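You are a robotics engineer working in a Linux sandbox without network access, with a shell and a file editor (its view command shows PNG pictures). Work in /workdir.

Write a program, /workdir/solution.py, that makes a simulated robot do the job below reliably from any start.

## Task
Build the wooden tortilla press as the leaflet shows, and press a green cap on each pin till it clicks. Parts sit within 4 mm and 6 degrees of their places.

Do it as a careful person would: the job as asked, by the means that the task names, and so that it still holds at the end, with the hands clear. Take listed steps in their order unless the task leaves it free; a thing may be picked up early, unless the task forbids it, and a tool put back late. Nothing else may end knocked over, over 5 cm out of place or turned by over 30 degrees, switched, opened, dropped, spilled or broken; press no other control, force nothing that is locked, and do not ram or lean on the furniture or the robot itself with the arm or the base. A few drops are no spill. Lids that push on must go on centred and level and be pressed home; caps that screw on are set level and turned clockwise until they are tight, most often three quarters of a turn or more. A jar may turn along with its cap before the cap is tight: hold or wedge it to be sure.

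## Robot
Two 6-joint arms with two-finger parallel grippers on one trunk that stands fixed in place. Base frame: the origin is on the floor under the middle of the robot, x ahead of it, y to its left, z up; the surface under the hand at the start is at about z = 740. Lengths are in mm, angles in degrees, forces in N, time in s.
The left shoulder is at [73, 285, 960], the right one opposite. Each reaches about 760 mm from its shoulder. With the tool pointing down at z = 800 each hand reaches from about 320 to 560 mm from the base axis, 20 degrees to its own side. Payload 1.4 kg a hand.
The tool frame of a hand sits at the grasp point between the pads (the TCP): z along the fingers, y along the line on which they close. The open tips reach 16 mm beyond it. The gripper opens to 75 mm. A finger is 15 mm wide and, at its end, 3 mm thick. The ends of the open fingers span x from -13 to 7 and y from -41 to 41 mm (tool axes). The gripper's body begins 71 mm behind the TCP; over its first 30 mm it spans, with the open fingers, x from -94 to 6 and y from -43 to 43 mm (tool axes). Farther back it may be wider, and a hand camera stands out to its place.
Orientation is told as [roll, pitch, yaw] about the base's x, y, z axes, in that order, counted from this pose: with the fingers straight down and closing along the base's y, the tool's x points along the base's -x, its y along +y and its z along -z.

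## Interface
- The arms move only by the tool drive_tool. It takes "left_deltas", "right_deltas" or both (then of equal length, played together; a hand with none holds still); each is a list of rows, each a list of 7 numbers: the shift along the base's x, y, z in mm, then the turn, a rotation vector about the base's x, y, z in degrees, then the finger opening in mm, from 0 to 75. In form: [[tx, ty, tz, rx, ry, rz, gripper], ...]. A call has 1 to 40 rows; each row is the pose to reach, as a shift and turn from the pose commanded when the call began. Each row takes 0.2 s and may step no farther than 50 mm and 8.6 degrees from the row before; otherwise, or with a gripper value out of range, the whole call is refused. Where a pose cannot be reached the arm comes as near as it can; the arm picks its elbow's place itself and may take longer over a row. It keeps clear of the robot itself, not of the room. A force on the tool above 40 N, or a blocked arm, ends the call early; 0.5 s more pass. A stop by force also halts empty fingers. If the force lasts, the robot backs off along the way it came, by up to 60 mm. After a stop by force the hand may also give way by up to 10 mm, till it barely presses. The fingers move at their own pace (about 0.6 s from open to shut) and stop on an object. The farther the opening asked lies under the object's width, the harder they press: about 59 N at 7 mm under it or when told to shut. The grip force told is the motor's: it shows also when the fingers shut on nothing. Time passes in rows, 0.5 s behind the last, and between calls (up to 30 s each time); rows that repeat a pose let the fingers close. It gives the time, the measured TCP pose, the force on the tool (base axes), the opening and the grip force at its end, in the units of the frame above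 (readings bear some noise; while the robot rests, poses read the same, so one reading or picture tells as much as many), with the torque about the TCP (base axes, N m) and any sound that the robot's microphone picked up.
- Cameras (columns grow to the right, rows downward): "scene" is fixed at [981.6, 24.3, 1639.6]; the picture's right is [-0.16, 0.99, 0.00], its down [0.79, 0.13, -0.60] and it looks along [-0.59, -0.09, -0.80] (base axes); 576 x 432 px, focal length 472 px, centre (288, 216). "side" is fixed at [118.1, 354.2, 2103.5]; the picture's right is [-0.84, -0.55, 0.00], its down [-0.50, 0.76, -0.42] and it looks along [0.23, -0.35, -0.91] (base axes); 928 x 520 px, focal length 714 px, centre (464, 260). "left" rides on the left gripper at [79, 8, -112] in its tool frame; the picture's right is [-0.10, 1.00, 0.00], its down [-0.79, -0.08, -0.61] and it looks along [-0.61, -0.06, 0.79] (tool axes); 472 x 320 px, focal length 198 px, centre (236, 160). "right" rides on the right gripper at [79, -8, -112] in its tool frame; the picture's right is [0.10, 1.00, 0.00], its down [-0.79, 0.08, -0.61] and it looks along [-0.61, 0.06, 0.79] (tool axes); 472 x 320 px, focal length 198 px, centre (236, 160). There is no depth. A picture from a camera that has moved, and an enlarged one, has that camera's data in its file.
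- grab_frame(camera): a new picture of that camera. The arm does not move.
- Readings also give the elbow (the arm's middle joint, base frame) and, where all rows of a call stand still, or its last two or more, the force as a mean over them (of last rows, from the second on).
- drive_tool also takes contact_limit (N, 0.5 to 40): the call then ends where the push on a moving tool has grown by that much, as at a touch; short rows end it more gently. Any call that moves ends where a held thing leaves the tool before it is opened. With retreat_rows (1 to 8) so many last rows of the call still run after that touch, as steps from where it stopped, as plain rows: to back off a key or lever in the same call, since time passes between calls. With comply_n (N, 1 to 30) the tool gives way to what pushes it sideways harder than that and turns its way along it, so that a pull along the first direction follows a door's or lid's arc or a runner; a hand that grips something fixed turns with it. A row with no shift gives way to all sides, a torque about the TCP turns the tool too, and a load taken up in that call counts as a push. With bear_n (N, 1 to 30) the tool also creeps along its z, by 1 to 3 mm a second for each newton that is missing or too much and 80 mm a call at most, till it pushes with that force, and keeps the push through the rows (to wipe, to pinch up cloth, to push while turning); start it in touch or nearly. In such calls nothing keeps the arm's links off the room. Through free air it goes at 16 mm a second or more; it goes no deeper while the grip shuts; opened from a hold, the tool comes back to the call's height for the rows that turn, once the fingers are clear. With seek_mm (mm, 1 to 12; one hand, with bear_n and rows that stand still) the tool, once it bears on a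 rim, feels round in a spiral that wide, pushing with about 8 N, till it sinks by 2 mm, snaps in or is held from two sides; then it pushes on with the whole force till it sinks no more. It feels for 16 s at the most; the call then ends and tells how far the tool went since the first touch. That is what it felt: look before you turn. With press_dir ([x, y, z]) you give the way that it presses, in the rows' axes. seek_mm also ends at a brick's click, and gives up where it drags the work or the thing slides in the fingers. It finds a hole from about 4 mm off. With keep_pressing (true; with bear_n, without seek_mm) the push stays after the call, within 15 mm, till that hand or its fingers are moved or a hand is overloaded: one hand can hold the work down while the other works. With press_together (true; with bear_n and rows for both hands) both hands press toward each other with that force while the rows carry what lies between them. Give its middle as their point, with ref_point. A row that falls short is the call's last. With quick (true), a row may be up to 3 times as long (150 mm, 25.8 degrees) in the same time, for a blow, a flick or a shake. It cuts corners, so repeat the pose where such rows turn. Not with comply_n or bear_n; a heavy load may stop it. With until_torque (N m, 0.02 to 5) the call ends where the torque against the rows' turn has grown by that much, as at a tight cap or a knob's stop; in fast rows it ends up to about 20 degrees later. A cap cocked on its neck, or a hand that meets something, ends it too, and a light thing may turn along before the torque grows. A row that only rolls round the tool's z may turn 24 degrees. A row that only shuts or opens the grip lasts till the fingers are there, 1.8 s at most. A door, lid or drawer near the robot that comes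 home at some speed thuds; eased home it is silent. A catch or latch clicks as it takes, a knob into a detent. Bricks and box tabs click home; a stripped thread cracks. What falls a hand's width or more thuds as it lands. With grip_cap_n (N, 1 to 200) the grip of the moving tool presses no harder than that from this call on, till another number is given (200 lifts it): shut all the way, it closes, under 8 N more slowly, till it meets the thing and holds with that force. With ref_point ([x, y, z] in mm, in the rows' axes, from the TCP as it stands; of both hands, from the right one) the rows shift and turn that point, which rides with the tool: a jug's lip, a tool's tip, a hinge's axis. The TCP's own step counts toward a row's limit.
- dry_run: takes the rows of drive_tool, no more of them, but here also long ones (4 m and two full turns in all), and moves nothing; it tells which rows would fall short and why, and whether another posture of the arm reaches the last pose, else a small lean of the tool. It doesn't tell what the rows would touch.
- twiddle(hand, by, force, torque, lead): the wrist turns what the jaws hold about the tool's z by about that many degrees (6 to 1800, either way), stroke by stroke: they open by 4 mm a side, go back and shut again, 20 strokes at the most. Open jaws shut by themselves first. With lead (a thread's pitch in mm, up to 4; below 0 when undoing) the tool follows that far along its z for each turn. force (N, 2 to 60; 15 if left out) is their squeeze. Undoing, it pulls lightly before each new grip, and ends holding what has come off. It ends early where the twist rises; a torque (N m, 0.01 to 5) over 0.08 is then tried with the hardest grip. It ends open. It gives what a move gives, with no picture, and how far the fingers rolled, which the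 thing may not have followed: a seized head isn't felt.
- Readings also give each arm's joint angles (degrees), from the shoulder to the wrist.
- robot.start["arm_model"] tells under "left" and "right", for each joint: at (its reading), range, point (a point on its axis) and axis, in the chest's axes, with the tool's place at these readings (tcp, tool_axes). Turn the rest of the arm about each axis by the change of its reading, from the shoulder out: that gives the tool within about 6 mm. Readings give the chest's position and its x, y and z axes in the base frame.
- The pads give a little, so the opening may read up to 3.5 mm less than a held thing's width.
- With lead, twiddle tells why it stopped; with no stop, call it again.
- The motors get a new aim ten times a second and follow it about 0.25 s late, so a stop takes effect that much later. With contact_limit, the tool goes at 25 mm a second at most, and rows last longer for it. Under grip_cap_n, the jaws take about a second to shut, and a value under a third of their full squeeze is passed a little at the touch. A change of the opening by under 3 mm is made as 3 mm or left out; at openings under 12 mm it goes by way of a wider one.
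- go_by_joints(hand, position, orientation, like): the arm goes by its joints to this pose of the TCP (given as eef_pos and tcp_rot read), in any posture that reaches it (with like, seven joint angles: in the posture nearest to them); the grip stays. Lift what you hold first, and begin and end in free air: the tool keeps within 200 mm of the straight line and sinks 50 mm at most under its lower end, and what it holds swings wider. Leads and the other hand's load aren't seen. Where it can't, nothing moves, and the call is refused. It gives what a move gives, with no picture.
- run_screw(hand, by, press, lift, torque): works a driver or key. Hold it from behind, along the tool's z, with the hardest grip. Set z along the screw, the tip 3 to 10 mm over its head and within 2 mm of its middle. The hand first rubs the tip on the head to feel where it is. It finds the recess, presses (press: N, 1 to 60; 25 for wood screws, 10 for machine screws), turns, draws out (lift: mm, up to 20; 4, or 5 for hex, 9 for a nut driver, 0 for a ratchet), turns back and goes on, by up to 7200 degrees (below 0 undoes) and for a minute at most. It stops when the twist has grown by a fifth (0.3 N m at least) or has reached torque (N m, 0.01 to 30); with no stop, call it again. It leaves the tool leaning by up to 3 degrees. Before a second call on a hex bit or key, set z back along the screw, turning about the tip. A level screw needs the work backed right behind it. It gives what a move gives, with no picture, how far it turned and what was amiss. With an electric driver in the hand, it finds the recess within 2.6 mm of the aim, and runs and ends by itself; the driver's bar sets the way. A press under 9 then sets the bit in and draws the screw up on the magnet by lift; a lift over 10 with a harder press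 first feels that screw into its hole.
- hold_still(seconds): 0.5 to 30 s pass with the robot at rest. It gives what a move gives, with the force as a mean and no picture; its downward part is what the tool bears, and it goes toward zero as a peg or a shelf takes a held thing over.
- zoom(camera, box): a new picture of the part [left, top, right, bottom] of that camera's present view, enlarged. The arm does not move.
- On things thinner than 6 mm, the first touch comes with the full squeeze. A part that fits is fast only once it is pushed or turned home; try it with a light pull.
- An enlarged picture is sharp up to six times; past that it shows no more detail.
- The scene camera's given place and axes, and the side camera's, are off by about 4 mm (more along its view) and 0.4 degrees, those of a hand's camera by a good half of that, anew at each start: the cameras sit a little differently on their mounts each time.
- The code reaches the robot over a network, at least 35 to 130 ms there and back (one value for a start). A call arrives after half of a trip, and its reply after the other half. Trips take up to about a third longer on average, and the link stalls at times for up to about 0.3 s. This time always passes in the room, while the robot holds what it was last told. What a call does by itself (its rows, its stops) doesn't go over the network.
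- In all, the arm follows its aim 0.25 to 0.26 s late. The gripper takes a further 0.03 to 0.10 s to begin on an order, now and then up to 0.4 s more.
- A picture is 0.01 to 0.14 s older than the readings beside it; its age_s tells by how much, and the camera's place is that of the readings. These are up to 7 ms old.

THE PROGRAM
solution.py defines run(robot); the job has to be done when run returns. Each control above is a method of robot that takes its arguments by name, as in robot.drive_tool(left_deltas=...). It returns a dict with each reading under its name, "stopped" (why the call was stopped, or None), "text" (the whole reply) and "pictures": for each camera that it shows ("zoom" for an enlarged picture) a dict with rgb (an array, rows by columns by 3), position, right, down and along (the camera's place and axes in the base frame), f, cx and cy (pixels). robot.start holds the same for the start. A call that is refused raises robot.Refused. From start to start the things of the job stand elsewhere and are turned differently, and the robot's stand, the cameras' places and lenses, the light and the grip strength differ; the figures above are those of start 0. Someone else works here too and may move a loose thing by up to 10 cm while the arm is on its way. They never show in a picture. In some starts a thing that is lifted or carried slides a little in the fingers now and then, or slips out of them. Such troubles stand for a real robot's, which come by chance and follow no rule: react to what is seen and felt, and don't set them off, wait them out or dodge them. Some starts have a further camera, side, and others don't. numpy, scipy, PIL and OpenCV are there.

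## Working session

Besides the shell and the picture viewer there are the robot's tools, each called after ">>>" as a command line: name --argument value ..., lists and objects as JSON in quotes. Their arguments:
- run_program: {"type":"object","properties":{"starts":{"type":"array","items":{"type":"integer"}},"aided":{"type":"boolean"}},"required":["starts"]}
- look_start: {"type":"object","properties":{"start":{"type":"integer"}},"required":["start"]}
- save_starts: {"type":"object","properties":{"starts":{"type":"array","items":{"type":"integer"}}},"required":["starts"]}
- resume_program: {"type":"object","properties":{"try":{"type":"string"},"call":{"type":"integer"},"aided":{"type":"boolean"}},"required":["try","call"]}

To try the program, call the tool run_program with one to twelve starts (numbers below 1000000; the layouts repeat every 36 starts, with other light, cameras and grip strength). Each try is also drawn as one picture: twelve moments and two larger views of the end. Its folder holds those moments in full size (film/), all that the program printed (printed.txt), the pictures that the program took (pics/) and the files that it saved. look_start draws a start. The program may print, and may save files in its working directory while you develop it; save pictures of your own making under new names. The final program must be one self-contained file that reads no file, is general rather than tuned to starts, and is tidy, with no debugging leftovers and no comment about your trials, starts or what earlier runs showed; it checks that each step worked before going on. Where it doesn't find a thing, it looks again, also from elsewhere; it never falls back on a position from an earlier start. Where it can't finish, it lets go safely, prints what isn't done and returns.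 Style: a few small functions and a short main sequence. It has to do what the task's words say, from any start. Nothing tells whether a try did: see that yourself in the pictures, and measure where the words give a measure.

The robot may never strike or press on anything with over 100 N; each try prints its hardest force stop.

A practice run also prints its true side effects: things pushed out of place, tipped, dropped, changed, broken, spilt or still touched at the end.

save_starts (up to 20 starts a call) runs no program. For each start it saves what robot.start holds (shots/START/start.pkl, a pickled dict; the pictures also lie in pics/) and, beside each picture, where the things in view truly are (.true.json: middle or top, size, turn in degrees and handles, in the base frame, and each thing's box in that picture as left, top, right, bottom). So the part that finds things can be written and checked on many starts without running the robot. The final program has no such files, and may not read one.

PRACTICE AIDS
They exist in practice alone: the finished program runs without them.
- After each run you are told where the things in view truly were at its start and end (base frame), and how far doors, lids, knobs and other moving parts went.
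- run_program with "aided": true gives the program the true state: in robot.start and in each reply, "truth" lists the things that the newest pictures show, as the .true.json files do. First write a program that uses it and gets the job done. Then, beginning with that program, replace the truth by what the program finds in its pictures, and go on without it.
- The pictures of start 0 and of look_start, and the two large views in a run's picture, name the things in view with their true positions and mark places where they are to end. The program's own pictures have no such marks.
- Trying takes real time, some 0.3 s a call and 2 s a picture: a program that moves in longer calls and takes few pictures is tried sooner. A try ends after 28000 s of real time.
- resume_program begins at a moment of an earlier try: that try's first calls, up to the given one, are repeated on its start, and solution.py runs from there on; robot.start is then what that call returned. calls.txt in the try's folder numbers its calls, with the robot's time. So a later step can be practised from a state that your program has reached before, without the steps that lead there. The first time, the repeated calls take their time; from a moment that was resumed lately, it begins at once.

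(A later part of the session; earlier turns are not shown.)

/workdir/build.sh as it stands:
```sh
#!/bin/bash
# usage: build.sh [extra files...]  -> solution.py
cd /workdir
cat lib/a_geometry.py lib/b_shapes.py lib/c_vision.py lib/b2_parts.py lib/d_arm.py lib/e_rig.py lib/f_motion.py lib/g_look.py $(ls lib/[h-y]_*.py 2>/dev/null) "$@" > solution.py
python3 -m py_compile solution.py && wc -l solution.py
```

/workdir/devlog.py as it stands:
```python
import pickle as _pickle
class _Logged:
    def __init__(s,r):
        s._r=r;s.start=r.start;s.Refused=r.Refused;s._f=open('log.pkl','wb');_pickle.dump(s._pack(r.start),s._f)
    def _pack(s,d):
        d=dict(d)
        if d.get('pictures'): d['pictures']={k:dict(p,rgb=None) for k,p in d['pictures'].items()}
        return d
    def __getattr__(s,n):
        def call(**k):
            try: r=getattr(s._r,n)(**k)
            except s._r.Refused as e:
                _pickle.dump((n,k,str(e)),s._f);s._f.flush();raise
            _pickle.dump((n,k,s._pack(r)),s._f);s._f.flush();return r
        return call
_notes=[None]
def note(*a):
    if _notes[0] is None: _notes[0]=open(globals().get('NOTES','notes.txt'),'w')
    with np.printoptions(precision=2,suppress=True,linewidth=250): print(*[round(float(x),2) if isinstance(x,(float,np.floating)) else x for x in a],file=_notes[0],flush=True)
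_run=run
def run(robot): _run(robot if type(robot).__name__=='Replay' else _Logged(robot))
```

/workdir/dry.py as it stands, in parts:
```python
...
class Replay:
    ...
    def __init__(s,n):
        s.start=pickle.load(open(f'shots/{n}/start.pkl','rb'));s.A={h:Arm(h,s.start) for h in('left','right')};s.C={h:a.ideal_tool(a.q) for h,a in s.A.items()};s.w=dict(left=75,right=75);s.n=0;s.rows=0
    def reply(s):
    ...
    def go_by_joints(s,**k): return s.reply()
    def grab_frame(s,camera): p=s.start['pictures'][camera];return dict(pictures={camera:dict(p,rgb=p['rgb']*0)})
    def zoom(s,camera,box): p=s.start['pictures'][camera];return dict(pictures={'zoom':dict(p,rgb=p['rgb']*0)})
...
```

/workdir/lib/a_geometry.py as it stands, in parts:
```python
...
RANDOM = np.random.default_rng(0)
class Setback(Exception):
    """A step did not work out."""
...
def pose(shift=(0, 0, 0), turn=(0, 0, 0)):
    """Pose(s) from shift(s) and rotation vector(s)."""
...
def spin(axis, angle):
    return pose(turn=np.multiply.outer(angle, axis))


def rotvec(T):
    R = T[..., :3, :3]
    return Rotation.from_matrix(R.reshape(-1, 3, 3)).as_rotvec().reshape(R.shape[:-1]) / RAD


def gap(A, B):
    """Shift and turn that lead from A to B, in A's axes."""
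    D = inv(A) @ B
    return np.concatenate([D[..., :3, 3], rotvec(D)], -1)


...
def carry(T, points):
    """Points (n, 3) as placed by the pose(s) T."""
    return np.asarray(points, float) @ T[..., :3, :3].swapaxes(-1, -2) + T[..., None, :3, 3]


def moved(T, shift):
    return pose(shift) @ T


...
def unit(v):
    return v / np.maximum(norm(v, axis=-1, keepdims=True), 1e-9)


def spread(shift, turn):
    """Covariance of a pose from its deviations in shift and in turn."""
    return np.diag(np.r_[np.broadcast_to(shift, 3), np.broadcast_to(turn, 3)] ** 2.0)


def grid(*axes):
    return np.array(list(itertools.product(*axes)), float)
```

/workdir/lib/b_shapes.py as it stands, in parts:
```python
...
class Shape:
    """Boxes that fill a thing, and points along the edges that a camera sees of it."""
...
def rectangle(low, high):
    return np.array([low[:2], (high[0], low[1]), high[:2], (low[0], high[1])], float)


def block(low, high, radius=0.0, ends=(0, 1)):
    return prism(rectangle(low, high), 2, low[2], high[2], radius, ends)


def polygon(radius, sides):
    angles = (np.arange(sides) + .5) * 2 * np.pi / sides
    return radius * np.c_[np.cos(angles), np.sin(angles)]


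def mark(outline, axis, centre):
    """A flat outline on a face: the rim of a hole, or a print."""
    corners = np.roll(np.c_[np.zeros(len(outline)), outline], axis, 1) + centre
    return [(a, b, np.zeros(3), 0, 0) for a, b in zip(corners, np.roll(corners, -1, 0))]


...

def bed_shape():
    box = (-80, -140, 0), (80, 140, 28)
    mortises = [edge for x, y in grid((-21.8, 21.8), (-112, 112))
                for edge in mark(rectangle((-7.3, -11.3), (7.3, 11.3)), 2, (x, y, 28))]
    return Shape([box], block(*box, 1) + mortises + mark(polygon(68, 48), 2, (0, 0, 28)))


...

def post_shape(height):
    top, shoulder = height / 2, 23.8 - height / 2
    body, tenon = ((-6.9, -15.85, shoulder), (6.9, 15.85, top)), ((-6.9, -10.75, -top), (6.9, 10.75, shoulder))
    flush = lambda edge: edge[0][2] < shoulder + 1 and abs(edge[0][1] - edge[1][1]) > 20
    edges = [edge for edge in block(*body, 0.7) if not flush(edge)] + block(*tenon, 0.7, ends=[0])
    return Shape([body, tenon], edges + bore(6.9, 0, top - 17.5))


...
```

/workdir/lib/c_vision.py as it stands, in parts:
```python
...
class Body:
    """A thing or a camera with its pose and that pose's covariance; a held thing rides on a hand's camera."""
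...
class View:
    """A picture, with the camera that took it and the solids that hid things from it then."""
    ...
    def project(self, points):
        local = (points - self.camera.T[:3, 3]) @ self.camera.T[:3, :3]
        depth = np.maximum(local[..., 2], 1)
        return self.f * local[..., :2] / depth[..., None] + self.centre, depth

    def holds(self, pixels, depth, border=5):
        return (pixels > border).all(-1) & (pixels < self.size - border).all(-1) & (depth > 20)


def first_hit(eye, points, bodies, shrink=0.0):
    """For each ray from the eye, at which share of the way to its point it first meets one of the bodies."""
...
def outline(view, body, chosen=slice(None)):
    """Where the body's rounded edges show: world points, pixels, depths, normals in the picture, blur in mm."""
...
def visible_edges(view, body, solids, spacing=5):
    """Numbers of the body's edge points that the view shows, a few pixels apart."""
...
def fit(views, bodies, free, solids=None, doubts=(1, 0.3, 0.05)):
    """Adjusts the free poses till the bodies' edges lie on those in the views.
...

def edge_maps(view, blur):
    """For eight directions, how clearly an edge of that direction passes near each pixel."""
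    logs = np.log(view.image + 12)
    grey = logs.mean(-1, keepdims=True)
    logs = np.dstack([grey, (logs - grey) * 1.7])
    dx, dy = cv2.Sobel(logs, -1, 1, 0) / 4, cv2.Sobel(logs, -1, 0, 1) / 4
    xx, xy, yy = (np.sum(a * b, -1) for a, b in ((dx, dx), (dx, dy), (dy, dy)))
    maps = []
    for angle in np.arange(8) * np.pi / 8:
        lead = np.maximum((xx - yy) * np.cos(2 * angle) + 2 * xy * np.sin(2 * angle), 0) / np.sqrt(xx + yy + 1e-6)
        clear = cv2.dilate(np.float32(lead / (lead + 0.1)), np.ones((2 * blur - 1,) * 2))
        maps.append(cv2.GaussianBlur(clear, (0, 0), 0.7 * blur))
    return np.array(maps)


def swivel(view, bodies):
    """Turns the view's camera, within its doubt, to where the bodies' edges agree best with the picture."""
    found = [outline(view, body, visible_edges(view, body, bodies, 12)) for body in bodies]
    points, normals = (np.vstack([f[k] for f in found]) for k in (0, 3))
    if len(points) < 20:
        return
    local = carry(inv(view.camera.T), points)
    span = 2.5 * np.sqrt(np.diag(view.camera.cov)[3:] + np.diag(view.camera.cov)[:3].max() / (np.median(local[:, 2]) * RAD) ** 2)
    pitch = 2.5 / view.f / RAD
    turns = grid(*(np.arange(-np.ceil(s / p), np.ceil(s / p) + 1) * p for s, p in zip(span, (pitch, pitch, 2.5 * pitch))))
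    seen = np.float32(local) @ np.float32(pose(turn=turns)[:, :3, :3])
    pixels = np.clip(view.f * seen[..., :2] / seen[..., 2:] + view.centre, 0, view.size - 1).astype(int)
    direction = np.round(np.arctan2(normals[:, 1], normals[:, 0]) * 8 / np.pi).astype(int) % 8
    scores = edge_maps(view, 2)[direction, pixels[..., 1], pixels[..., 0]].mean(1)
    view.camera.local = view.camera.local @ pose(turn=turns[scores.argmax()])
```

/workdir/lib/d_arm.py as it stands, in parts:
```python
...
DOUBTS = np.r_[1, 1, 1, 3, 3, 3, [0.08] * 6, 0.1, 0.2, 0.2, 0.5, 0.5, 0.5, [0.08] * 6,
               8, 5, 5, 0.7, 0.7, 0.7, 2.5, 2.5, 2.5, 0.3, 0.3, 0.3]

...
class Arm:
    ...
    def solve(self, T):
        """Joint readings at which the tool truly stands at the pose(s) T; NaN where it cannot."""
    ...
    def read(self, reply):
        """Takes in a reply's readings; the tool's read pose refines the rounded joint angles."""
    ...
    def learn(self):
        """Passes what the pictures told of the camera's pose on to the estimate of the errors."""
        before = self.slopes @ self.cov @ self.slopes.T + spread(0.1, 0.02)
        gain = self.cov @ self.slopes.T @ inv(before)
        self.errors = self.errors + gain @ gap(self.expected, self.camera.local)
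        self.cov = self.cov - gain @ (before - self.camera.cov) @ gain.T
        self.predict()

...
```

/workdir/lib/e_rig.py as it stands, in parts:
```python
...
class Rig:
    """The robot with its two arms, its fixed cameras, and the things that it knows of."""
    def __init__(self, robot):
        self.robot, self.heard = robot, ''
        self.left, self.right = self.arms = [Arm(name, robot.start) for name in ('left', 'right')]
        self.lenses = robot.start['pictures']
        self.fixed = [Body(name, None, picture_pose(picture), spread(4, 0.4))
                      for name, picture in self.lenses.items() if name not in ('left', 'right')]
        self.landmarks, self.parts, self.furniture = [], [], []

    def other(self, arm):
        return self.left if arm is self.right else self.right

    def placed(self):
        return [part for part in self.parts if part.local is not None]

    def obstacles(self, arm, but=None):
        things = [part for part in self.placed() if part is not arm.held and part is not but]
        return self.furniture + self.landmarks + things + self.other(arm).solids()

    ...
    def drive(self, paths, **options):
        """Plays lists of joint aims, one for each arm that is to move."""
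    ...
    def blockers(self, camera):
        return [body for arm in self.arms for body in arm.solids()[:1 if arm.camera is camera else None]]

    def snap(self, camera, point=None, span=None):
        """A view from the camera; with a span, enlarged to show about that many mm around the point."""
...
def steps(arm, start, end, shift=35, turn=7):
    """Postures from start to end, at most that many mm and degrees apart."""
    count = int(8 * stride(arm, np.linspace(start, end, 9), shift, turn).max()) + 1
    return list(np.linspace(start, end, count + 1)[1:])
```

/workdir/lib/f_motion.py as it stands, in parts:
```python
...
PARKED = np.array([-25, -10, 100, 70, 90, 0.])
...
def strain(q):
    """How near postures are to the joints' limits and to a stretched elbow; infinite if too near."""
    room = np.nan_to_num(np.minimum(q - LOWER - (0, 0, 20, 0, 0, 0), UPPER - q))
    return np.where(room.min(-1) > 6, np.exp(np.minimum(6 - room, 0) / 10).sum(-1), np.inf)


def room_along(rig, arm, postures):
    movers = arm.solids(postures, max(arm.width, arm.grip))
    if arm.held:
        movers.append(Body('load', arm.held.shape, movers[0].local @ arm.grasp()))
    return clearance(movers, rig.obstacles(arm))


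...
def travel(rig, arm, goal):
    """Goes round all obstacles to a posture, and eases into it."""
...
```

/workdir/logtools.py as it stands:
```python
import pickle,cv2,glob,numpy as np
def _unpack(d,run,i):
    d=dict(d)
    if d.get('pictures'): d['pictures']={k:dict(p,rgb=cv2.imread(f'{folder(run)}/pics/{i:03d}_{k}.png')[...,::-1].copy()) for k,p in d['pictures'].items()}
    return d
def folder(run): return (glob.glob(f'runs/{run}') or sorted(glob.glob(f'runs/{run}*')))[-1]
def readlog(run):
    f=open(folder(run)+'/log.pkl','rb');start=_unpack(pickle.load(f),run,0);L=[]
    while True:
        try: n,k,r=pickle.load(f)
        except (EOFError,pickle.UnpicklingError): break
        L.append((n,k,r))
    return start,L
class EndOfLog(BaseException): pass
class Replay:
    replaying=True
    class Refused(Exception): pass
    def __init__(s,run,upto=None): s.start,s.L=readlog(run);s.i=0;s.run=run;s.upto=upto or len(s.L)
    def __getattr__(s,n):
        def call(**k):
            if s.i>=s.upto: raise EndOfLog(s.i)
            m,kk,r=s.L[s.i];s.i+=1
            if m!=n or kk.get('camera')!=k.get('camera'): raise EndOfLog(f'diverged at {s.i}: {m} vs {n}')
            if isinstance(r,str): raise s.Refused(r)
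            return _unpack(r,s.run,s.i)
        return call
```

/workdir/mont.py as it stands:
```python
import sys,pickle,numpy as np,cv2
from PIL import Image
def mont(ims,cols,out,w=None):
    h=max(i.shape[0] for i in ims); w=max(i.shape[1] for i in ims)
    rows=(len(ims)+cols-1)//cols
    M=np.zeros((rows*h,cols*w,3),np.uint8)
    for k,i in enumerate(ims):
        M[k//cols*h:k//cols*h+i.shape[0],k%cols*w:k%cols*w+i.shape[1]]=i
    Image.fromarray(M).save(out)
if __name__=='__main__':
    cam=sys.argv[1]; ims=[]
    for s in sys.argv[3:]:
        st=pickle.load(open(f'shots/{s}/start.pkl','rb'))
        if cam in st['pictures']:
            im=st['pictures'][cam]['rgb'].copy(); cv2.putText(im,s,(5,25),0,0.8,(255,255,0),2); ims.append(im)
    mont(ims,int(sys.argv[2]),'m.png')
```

View /workdir/m.png

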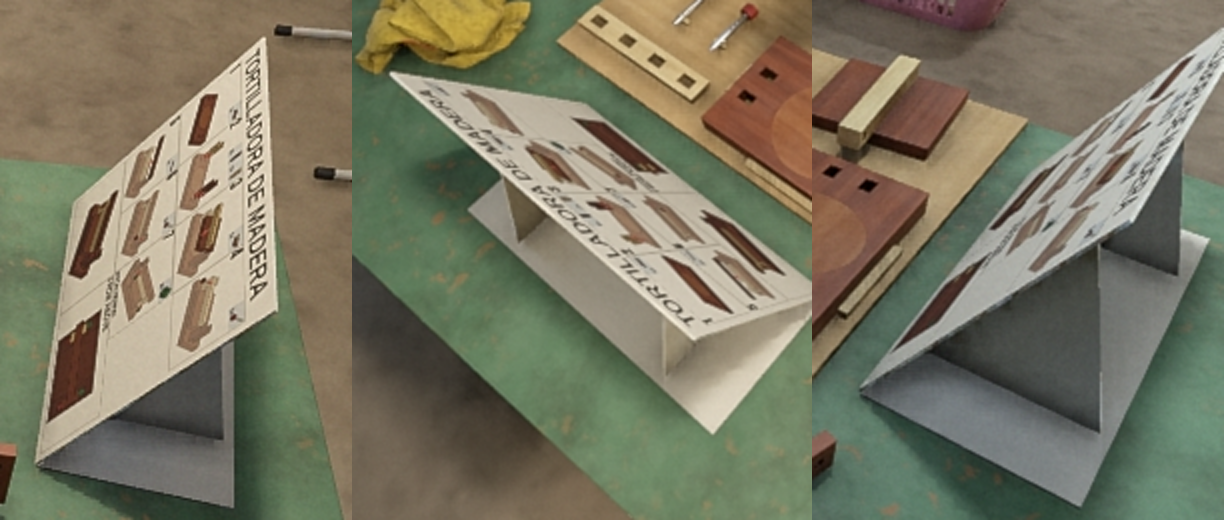

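```bash
cd /workdir && cat > lib/h_find.py <<'E'
# ---------------------------------------------------------------- finding things

WAYS = np.vstack([Z, spin(Z, np.arange(8) * 22.5)[:, :3, 0]])


def rays(view, pixels):
    return np.c_[(pixels - view.centre) / view.f, np.ones(len(pixels))] @ view.camera.T[:3, :3].T


def clue_maps(view, known, blur):
    """For each pixel, how clearly an edge that no known body explains runs by along each of the WAYS."""
    unexplained = np.ones(view.size[::-1], np.float32)
    for body in known:
        _, pixels, _, normals, _, _ = outline(view, body, visible_edges(view, body, known, 3))
        lines = np.stack([pixels + normals[:, ::-1] * (-k, k) for k in (-2.5, 2.5)], 1)
        cv2.polylines(unexplained, list(np.int32(lines)), False, 0, 3)
    columns, rows = np.meshgrid(*(np.arange(n, dtype=np.float32) - c for n, c in zip(view.size, view.centre)))
    ways = WAYS @ view.camera.T[:3, :3]
    return np.dstack(edge_maps(view, [(rows * z - view.f * y, view.f * x - columns * z) for x, y, z in ways], blur, unexplained))


def evidence(views, known, cells, size):
    """The views' mean clues for each cell of space, from those views in which nothing hides it."""
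    total, count = np.zeros((len(cells), len(WAYS)), np.float32), np.zeros(len(cells), np.float32)
    for view in views:
        pixels, depth = view.project(cells)
        seen = np.flatnonzero(view.holds(pixels, depth, 2))
        if len(seen):
            coarse = grid(*(np.arange(2, n + 2, 4) for n in view.size))
            eye = view.camera.T[:3, 3]
            free = first_hit(eye, eye + rays(view, coarse), known + view.blockers, 1).reshape(-1, (view.size[1] + 3) // 4)
            pixels = pixels[seen].astype(int)
            clear = depth[seen] < free[pixels[:, 0] // 4, pixels[:, 1] // 4] + 2 * size
            maps = clue_maps(view, known, 0.5 * size * view.f / np.median(depth[seen]))
            total[seen[clear]] += maps[pixels[clear, 1], pixels[clear, 0]]
            count[seen[clear]] += 1
    return (total + 0.05) / (count[:, None] + 0.5)


def floor_under(points, bodies):
    """The height of the highest of the bodies at each point's place."""
    floor = np.full(len(points), -np.inf)
    for body in bodies:
        local = carry(inv(body.T), points)[:, :2]
        for low, high in body.shape.boxes:
            inside = ((local > low[:2]) & (local < high[:2])).all(1)
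            floor[inside] = np.maximum(floor[inside], body.T[2, 3] + high[2])
    return floor


def candidates(views, known, shape, rests, places, size, most):
    """The poses, among the resting poses at the places, whose edges the views bear out best."""
    _, chosen = np.unique(np.c_[shape.points // (2 * size), shape.edge], axis=0, return_index=True)
    points = carry(rests, shape.points[chosen])
    ways = np.abs(shape.along[chosen] @ rests[:, :3, :3].swapaxes(1, 2) @ WAYS.T).argmax(-1)
    places, points = np.round(places / size).astype(int), np.round(points / size).astype(int)
    low, high = places.min(0) + points.min((0, 1)), places.max(0) + points.max((0, 1)) + 1
    cells = (np.indices(high - low, np.float32).reshape(3, -1).T + np.float32(low)) * size
    clues = evidence(views, known, cells, size).T.ravel()
    strides = np.array([np.prod((high - low)[1:]), (high - low)[2], 1])
    scores = np.array([sum(clues[(places - low) @ strides + shift] for shift in shifts) / len(chosen)
                       for shifts in points @ strides + ways * len(cells)])
    found = []
    for _ in range(most):
        rest, place = np.unravel_index(scores.argmax(), scores.shape)
        found.append((scores[rest, place], moved(rests[rest], places[place] * size)))
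        alike = np.abs(points - points[rest]).max((1, 2)) <= 4
        scores[np.ix_(alike, np.abs(places - places[place]).max(1) <= 3)] = 0
    return found


E
python3 - <<'E'
s=open('/workdir/lib/c_vision.py').read()
old=s[s.index('def edge_maps'):s.index('def swivel')]
new='''def edge_maps(view, normals, blur, mask=1):
    """For each direction across an edge, how clearly such an edge passes near each pixel."""
    logs = np.log(view.image + 12)
    grey = logs.mean(-1, keepdims=True)
    logs = np.dstack([grey, (logs - grey) * 1.7])
    dx, dy = cv2.Sobel(logs, -1, 1, 0) / 4, cv2.Sobel(logs, -1, 0, 1) / 4
    xx, xy, yy = (np.einsum('ijk,ijk->ij', a, b) * mask for a, b in ((dx, dx), (dx, dy), (dy, dy)))
    maps = []
    for u, v in normals:
        lead = np.maximum((xx - yy) * (u * u - v * v) + 4 * xy * u * v, 0) / (u * u + v * v + 1e-6) / np.sqrt(xx + yy + 1e-6)
        clear = cv2.dilate(np.float32(lead / (lead + 0.1)), np.ones((2 * int(blur - 0.3) + 1,) * 2))
        maps.append(cv2.GaussianBlur(clear, (0, 0), 0.7 * blur))
    return maps


'''
s=s.replace(old,new).replace("scores = edge_maps(view, 2)[direction,","scores = np.array(edge_maps(view, spin(Z, np.arange(8) * 22.5)[:, :2, 0], 2))[direction,")
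open('/workdir/lib/c_vision.py','w').write(s)
E
cat > load.py <<'E'
import sys,pickle,glob,json,time,os
for f in sorted(glob.glob('lib/[a-y]*.py'),key=lambda f:f.replace('b2_','c2_').replace('c_','c1_')): exec(compile(open(f).read(),f,'exec'))
from mont import mont
from logtools import *
np.set_printoptions(precision=2,suppress=True,linewidth=200)
def things(n):
    T={}
    for f in glob.glob(f'shots/{n%36}/pics/*.true.json'):
        for t in json.load(open(f))['things']: T[(t['name'],tuple(t.get('centre',t.get('top',[]))))]=t
    return list(T.values())
def draw(v,bodies,sc=1,solids=None):
    im=cv2.resize(v.rgb,None,fx=sc,fy=sc,interpolation=cv2.INTER_CUBIC)
    for b in bodies:
        k=visible_edges(v,b,solids or bodies);u=(outline(v,b,k)[1]*sc).astype(int);im[u[:,1],u[:,0]]=(0,255,255)
    return im
class Stub:
    def __init__(s,n): s.start=pickle.load(open(f'shots/{n}/start.pkl','rb'))
E
cat > t6.py <<'E'
exec(open('load.py').read())
for n in sys.argv[1:]:
    n=int(n);rig=Rig(Stub(n));true=np.array([t['centre'] for t in things(n) if t['name']=='press bed'][0])-(0,0,14)
    for cam in rig.fixed+[a.camera for a in rig.arms]:
        t=time.time();v=View(rig.lenses[cam.name],cam,rig.blockers(cam))
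        c=candidates([v],[],bed_shape(),spin(Z,np.arange(-8,9,2.)),grid(np.arange(300,700,6),np.arange(-400,400,6),[752]),6,2)
        print(n,cam.name,[(round(float(s),2),T[:3,3]-true,rotvec(T)[2]) for s,T in c],round(time.time()-t,1))
E
python3 t6.py 0 1 3 9 13 36 73 1085
```

```text
0 scene [(0.44, array([-8.,  5., -2.]), np.float64(0.0)), (0.36, array([148.,  11.,  -2.]), np.float64(0.0))] 0.4
0 side [(0.42, array([-2., -1., -2.]), np.float64(2.0)), (0.33, array([ 106., -253.,   -2.]), np.float64(-2.0))] 0.5
0 left [(0.25, array([-140.,   41.,   -2.]), np.float64(2.0)), (0.22, array([-164.,   41.,   -2.]), np.float64(-2.0))] 0.3
0 right [(0.36, array([-182.,  -37.,   -2.]), np.float64(2.0)), (0.35, array([-20., -13.,  -2.]), np.float64(4.0))] 0.3
1 scene [(0.36, array([ 6., -1., -2.]), np.float64(0.0)), (0.26, array([ 138., -361.,   -2.]), np.float64(-2.0))] 0.3
1 side [(0.33, array([ -48., -271.,   -2.]), np.float64(0.0)), (0.3, array([ -54., -349.,   -2.]), np.float64(2.0))] 0.4
1 left [(0.27, array([  6., -13.,  -2.]), np.float64(-2.0)), (0.24, array([  6., -13.,  -2.]), np.float64(8.0))] 0.3
1 right [(0.34, array([18.,  5., -2.]), np.float64(-2.0)), (0.33, array([  66., -205.,   -2.]), np.float64(-8.0))] 0.3
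3 scene [(0.45, array([-8., 11., -2.]), np.float64(0.0)), (0.33, array([148.,  89.,  -2.]), np.float64(6.000000000000002))] 0.3
3 side [(0.38, array([ 4., -1., -2.]), np.float64(2.0)), (0.29, array([ 16., -73.,  -2.]), np.float64(0.0))] 0.5
3 left [(0.26, array([-134.,   -7.,   -2.]), np.float64(2.0)), (0.25, array([-158.,   -7.,   -2.]), np.float64(0.0))] 0.3
3 right [(0.25, array([-170.,  -19.,   -2.]), np.float64(4.0)), (0.24, array([-176.,   11.,   -2.]), np.float64(-2.0))] 0.3
9 scene [(0.48, array([ 8., -1., -2.]), np.float64(2.0)), (0.35, array([-16.,  -1.,  -2.]), np.float64(-8.0))] 0.3
9 side [(0.33, array([ 134., -511.,   -2.]), np.float64(2.0)), (0.32, array([ 134., -535.,   -2.]), np.float64(-6.000000000000002))] 0.5
9 left [(0.32, array([14., -7., -2.]), np.float64(2.0)), (0.29, array([ 134., -451.,   -2.]), np.float64(2.0))] 0.3
9 right [(0.23, array([ -52., -367.,   -2.]), np.float64(2.0)), (0.23, array([ -52., -283.,   -2.]), np.float64(-2.0))] 0.3
13 scene [(0.35, array([ 0.,  1., -2.]), np.float64(0.0)), (0.25, array([156.,  -5.,  -2.]), np.float64(0.0))] 0.3
13 side [(0.44, array([  6., -17.,  -2.]), np.float64(0.0)), (0.44, array([ -18., -389.,   -2.]), np.float64(-2.0))] 0.5
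13 left [(0.23, array([ 162., -515.,   -2.]), np.float64(6.000000000000002)), (0.23, array([-144.,   31.,   -2.]), np.float64(0.0))] 0.3
13 right [(0.22, array([-126.,   91.,   -2.]), np.float64(-8.0)), (0.21, array([ 108., -545.,   -2.]), np.float64(-4.0))] 0.3
36 scene [(0.33, array([ 4.,  5., -2.]), np.float64(0.0)), (0.27, array([-152.,   -1.,   -2.]), np.float64(0.0))] 0.3
36 side [(0.35, array([ 4., -7., -2.]), np.float64(2.0)), (0.31, array([-164., -139.,   -2.]), np.float64(-6.000000000000002))] 0.5
36 left [(0.26, array([-140.,   41.,   -2.]), np.float64(2.0)), (0.23, array([-164.,   41.,   -2.]), np.float64(2.0))] 0.3
36 right [(0.27, array([-200.,  -79.,   -2.]), np.float64(4.0)), (0.27, array([-218.,  -43.,   -2.]), np.float64(-2.0))] 0.3
73 scene [(0.23, array([ 0.,  5., -2.]), np.float64(0.0)), (0.23, array([-174., -277.,   -2.]), np.float64(0.0))] 0.3
73 side [(0.42, array([ 0.,  5., -2.]), np.float64(0.0)), (0.35, array([ -54., -337.,   -2.]), np.float64(-2.0))] 0.5
73 left [(0.25, array([  6., -13.,  -2.]), np.float64(-2.0)), (0.24, array([-156.,  -55.,   -2.]), np.float64(-2.0))] 0.3
73 right [(0.33, array([  66., -205.,   -2.]), np.float64(-8.0)), (0.33, array([18., 11., -2.]), np.float64(-2.0))] 0.3
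1085 scene [(0.34, array([10., -5., -2.]), np.float64(0.0)), (0.26, array([-146.,  -11.,   -2.]), np.float64(0.0))] 0.3
1085 side [(0.31, array([-2., -5., -2.]), np.float64(0.0)), (0.23, array([-158.,  -11.,   -2.]), np.float64(0.0))] 0.5
1085 left [(0.26, array([-14.,  31.,  -2.]), np.float64(-4.0)), (0.26, array([-164.,    1.,   -2.]), np.float64(-2.0))] 0.3
1085 right [(0.28, array([ -2., -41.,  -2.]), np.float64(0.0)), (0.27, array([ -2., -65.,  -2.]), np.float64(0.0))] 0.3
```

```bash
cd /workdir && python3 - <<'E'
s=open('lib/b_shapes.py').read()
old=s[s.index('def bed_shape'):s.index('def post_shape')]
new='''def stage_shape():
    """The work board with its rack, stops and pin rests, and the press bed on it."""
    bed, plank = ((-80, -140, 0), (80, 140, 28)), ((-230, -400, -12), (100, 400, 0))
    blocks = [((27, -390, 0), (63, -175, 13.8)), ((81, -60, 0), (91, 60, 9.6)), ((-91, -60, 0), (-81, 60, 9.6)),
              ((-30, 141, 0), (30, 151, 9.6)), ((-30, -151, 0), (30, -141, 9.6))]
    rests = [((-33, y - 10, 0), (-27, y + 10, 6)) for y in (-210, -280)]
    edges = block(*bed, 1) + block(*plank, 1) + [edge for box in blocks for edge in block(*box, 0.2, ends=[1])]
    edges += mark(polygon(68, 48), 2, (0, 0, 28))
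    for x, y in grid((-21.8, 21.8), (-112, 112)):
        edges += mark(rectangle((-7.3, -11.3), (7.3, 11.3)), 2, (x, y, 28))
    for y in (-200, -255, -310, -365):
        edges += mark(rectangle((-7.8, -11.8), (7.8, 11.8)), 2, (45, y, 13.8))
    return Shape([bed, plank] + blocks + rests, edges, 2)


def leaflet_shape():
    face = (-162, -210, -3), (162, 210, 0)
    return Shape([face], block(*face, ends=[1]), 4, 40)


'''
s=s.replace(old,new);open('lib/b_shapes.py','w').write(s)
s=open('lib/h_find.py').read()
old=s[s.index("    return np.dstack(edge_maps"):s.index('def evidence')]
new='''    normals = [(rows * z - view.f * y, view.f * x - columns * z) for x, y, z in ways]
    maps = np.dstack(edge_maps(view, normals, blur, unexplained))
    return maps - 0.7 * cv2.blur(maps, (int(12 * blur),) * 2)


'''
s=s.replace(old,new).replace("return (total + 0.05) / (count[:, None] + 0.5)","return total / (count[:, None] + 0.5)")
open('lib/h_find.py','w').write(s)
s=open('lib/e_rig.py').read()
s=s.replace("self.landmarks, self.parts, self.furniture = [], [], []","self.stage, self.parts, self.furniture = Body('stage', stage_shape()), [], []")
s=s.replace("return self.furniture + self.landmarks + things","return self.furniture + [self.stage] + things")
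open('lib/e_rig.py','w').write(s)
s=open('lib/d_arm.py').read()
s=s.replace("8, 5, 5, 0.7, 0.7, 0.7, 2.5","10, 10, 5, 0.7, 0.7, 0.7, 2.5")
open('lib/d_arm.py','w').write(s)
E
cat > lib/g_look.py <<'E'
# ---------------------------------------------------------------- looking

def agreement(found, bodies):
    """The share of the bodies' expected edges that the pictures bear out, and their number."""
    scores = np.array([score for (_, body), score in found.items() if body in bodies] + [(0, 1e-3)])
    return np.average(scores[:, 0], weights=scores[:, 1]), scores[:, 1].sum()


def take_bearings(rig, views):
    """Places a camera whose pose is still doubtful by the bed and the board."""
    camera, solids = views[0].camera, [rig.stage] + rig.placed()
    start, doubt = camera.local, camera.cov
    swivel(views[0], [rig.stage])
    camera.cov = spread(np.sqrt(np.diag(doubt)[:3]) + 5, 1)
    fit(views[:1], [rig.stage], [camera], solids)
    camera.cov = spread(3, 0.5)
    share, count = agreement(fit(views, [rig.stage], [camera], solids, (0.5, 0.1)), [rig.stage])
    if share > 0.55 and count > 100:
        camera.cov = inv(inv(camera.cov) + inv(doubt))
        return True
    camera.local, camera.cov = start, doubt
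    return False


def observe(rig, views, parts=()):
    """Fits the cameras and the given parts to the views; returns the agreement for each view and body."""
    cameras = list(dict.fromkeys([view.camera for view in views] + [part.parent for part in parts if part.parent]))
    found = fit(views, [rig.stage, *parts], cameras + list(parts), [rig.stage] + rig.placed())
    for arm in rig.arms:
        if arm.camera in cameras:
            arm.learn()
    for camera in rig.fixed:
        if camera in cameras:
            camera.cov = camera.cov + spread(0.1, 0.01)
    return found


def sight(rig, camera, points):
    """The share of the points that the camera can see now."""
    view = View(rig.lenses[camera.name], camera)
    solids = [rig.stage] + rig.placed() + rig.blockers(camera)
    return np.mean(view.holds(*view.project(points)) & (first_hit(camera.T[:3, 3], points, solids, 1) > 0.97))


def inspect(rig, arm, parts, point, span, helpers=True):
    """Measures the parts closely, with the arm's camera and with the fixed ones that see the point."""
    views = [rig.snap(arm.camera), rig.snap(arm.camera, point, span)]
    for camera in rig.fixed if helpers else ():
        if sight(rig, camera, point + grid(*[(-20, 20)] * 2, (10, 30))) > 0.4:
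            views.append(rig.snap(camera, point, span))
    return observe(rig, views, parts)


def vantage(rig, arm, point, distance, side=Z):
    """The cost and the posture from which the arm's camera sees the point best, from about that side."""
    back = unit(side + RANDOM.normal(0, 0.5, (1500, 3)))
    right = unit(np.cross(back, RANDOM.normal(size=back.shape)))
    eyes = pose(point + back * distance * RANDOM.uniform(0.9, 1.2, (len(back), 1)))
    eyes[:, :3, :3] = np.stack([right, np.cross(right, back), -back], -1)
    postures = arm.solve(eyes @ spin(X, -17) @ inv(arm.mount))
    costs = strain(postures) + 4 * (1 - back @ unit(side)) + np.nan_to_num(norm(postures - arm.q, axis=1)) / 150
    best = np.argsort(costs)[:min(60, np.isfinite(costs).sum())]
    for k in best[room_along(rig, arm, postures[best]) > 25] if len(best) else ():
        if first_hit(eyes[k, :3, 3], point[None], rig.placed() + rig.other(arm).solids())[0] > 0.85:
            return costs[k], postures[k]
    return np.inf, None


def overview(rig, point, span, distance=340, side=Z, arms=None):
    """Views of the surroundings of a point from the better placed of the arms, fit to keep."""
    offers = [(*vantage(rig, arm, point, distance, side), arm) for arm in arms or rig.arms]
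    _, posture, arm = min(offers, key=lambda offer: offer[0])
    if posture is None:
        return []
    travel(rig, arm, posture)
    views = [rig.snap(arm.camera), rig.snap(arm.camera, point, span)]
    if np.diag(arm.camera.cov)[3:].max() < 0.6:
        observe(rig, views)
    elif take_bearings(rig, views):
        arm.learn()
    else:
        return []
    for view in views:
        view.camera = Body(arm.name, None, arm.camera.T, arm.camera.cov)
    return views


E
cat > lib/i_survey.py <<'E'
def find_stage(rig):
    """Finds the board and the bed with the fixed cameras, and places these cameras by them."""
    places, yaws = grid(np.arange(300, 700, 6), np.arange(-400, 400, 6), [752]), spin(Z, np.arange(-8, 9, 1.5))
    for swing in (0, -35, 20):
        rig.drive({arm: steps(arm, arm.aim, PARKED + (swing, 0, 0, 0, 0, 0)) for arm in rig.arms})
        views, trials = [rig.snap(camera) for camera in rig.fixed], []
        for view in views:
            for _, T in candidates([view], [], rig.stage.shape, yaws, places, 6, 3):
                trial = Body('stage', rig.stage.shape, moved(T, (752 - T[2, 3]) * Z), spread((6, 6, 3), (0.4, 0.4, 1)))
                share, count = agreement(fit([view], [trial], [trial]), [trial])
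                trials.append(((share - 0.45) * count, pose([*trial.T[:2, 3], 752], rotvec(trial.T) * Z)))
        merit, rig.stage.local = max(trials, key=lambda trial: trial[0])
        if merit > 30:
            middle = rig.stage.T[:3, 3]
            rig.fixed = [v.camera for v in views if take_bearings(rig, [v, rig.snap(v.camera, middle, 400)])]
            rig.furniture = [Body('table', Shape([((-260, -900, -100), (600, 500, -12))], pitch=999), rig.stage.T)]
            return
    raise Setback('the press bed is not to be seen')


def survey(rig):
    """Views of the whole work place, taken from above whatever may stand there."""
    unknown = [((-260, -700, 0), (200, 450, 105)), ((130, -400, 0), (500, 400, 140)), ((220, -400, 0), (500, 400, 260))]
    rig.furniture.append(Body('unknown', Shape(unknown, pitch=999), rig.stage.T))
    spots = carry(rig.stage.T, [(-60, -250, 0), (-60, 0, 0), (-60, 250, 0)])
    views = [rig.snap(camera, spot, 520) for camera in rig.fixed for spot in spots]
    for arm, spots in ((rig.right, [(0, -100), (-130, -130), (-130, -370), (100, -400), (120, -150)]),
                       (rig.left, [(0, 60), (-140, 120), (0, 290), (130, 60)])):
        for x, y in spots:
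            views += overview(rig, carry(rig.stage.T, [(x, y, 20)])[0], 250, arms=[arm])
        travel(rig, arm, PARKED)
    rig.furniture.pop()
    return views


E
cat > xd.py <<'E'
def run(robot):
    rig=Rig(robot);find_stage(rig);note(gap(np.eye(4),rig.stage.T),[c.name for c in rig.fixed])
    views=survey(rig);note(len(views))
    for v in views: note(v.camera.name,np.sqrt(np.diag(v.camera.cov)),agreement(fit([v],[rig.stage],[Body('x',None,np.eye(4),np.eye(6))],doubts=[0]),[rig.stage]))
    import os;note(os.getcwd(),os.path.exists('/workdir/build.sh'))
E
cat > t7.py <<'E'
exec(open('load.py').read())
class S(Stub):
    def drive_tool(s,**k): return dict(s.start,text='')
    def grab_frame(s,camera): return s.start
    def zoom(s,camera,box): return dict(pictures=dict(zoom=s.start['pictures'][camera]))
for n in sorted(map(int,os.listdir('shots'))):
    rig=Rig(S(n));true=np.array([t['centre'] for t in things(n) if t['name']=='press bed'][0])-(0,0,14);t=time.time();k=len(rig.fixed)
    try: find_stage(rig);print(n,gap(pose(true),rig.stage.T),len(rig.fixed),k,round(time.time()-t,1))
    except Setback as e: print(n,e)
E
python3 t7.py
```

```text
0 [-7.26  6.97  0.    0.    0.   -0.28] 2 2 2.7
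1 [ 6.06 -0.24  0.    0.    0.    0.33] 2 2 2.5
2 [4.7  5.63 0.   0.   0.   0.08] 2 2 2.6
3 [0.27 0.64 0.   0.   0.   0.17] 2 2 2.7
4 [-4.63  3.48  0.    0.    0.   -0.24] 2 2 2.5
5 [-4.25  2.56  0.    0.    0.    0.02] 2 2 2.6
6 [ 1.86 -2.78  0.    0.    0.   -0.  ] 2 2 2.7
7 [-5.74 -3.64  0.    0.    0.    0.01] 2 2 2.6
8 [-3.73  0.64  0.    0.    0.   -0.1 ] 2 2 2.6
9 [ 2.84  3.97  0.    0.    0.   -0.19] 2 2 2.6
10 [-2.11  4.94  0.    0.    0.    0.16] 2 2 2.7
11 [-3.6  12.14  0.    0.    0.    0.01] 2 2 2.5
12 [ 9.13 -1.38  0.    0.    0.   -0.21] 2 2 2.5
13 [-2.09 -7.34  0.    0.    0.   -0.25] 2 2 2.5
14 [ 4.19 -1.01  0.    0.    0.   -0.13] 2 2 2.5
15 [ 0.25 -3.73  0.    0.    0.   -0.18] 2 2 2.5
16 [-0.94 -7.85  0.    0.    0.   -0.35] 2 2 2.5
17 [ 0.2  -3.83  0.    0.    0.   -0.26] 2 2 2.4
36 [-0.57  2.93  0.    0.    0.    0.51] 2 2 2.5
37 [ 1.07 -6.9   0.    0.    0.    0.  ] 2 2 2.5
39 [-1.86 -2.41  0.    0.    0.   -0.17] 2 2 2.4
41 [ 0.49 -2.65  0.    0.    0.    0.14] 2 2 2.5
73 [ 2.65  3.33  0.    0.    0.   -0.05] 2 2 2.4
1085 [ 6.86 -4.99  0.    0.    0.   -0.13] 2 2 2.4
```

```bash
cd /workdir && sed -i "s/rgb=p\['rgb'\]\*0/rgb=p['rgb']*(camera in('scene','side'))/g" dry.py && ./build.sh xd.py devlog.py && python3 dry.py 4 && cat /tmp/notes.txt
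```

```text
981 solution.py
12 calls 144 rows 4.0 s
[487.37 158.48 752.     0.     0.    -0.23] ['scene', 'side']
6
scene [1.63 1.38 0.75 0.07 0.08 0.07] (np.float64(0.8382942601873963), np.float64(614.001))
scene [1.63 1.38 0.75 0.07 0.08 0.07] (np.float64(0.8382942601873963), np.float64(614.001))
scene [1.63 1.38 0.75 0.07 0.08 0.07] (np.float64(0.8382942601873963), np.float64(614.001))
side [1.19 0.72 0.48 0.04 0.07 0.07] (np.float64(0.8590754504074513), np.float64(631.001))
side [1.19 0.72 0.48 0.04 0.07 0.07] (np.float64(0.8590754504074513), np.float64(631.001))
side [1.19 0.72 0.48 0.04 0.07 0.07] (np.float64(0.8590754504074513), np.float64(631.001))
/workdir True
```

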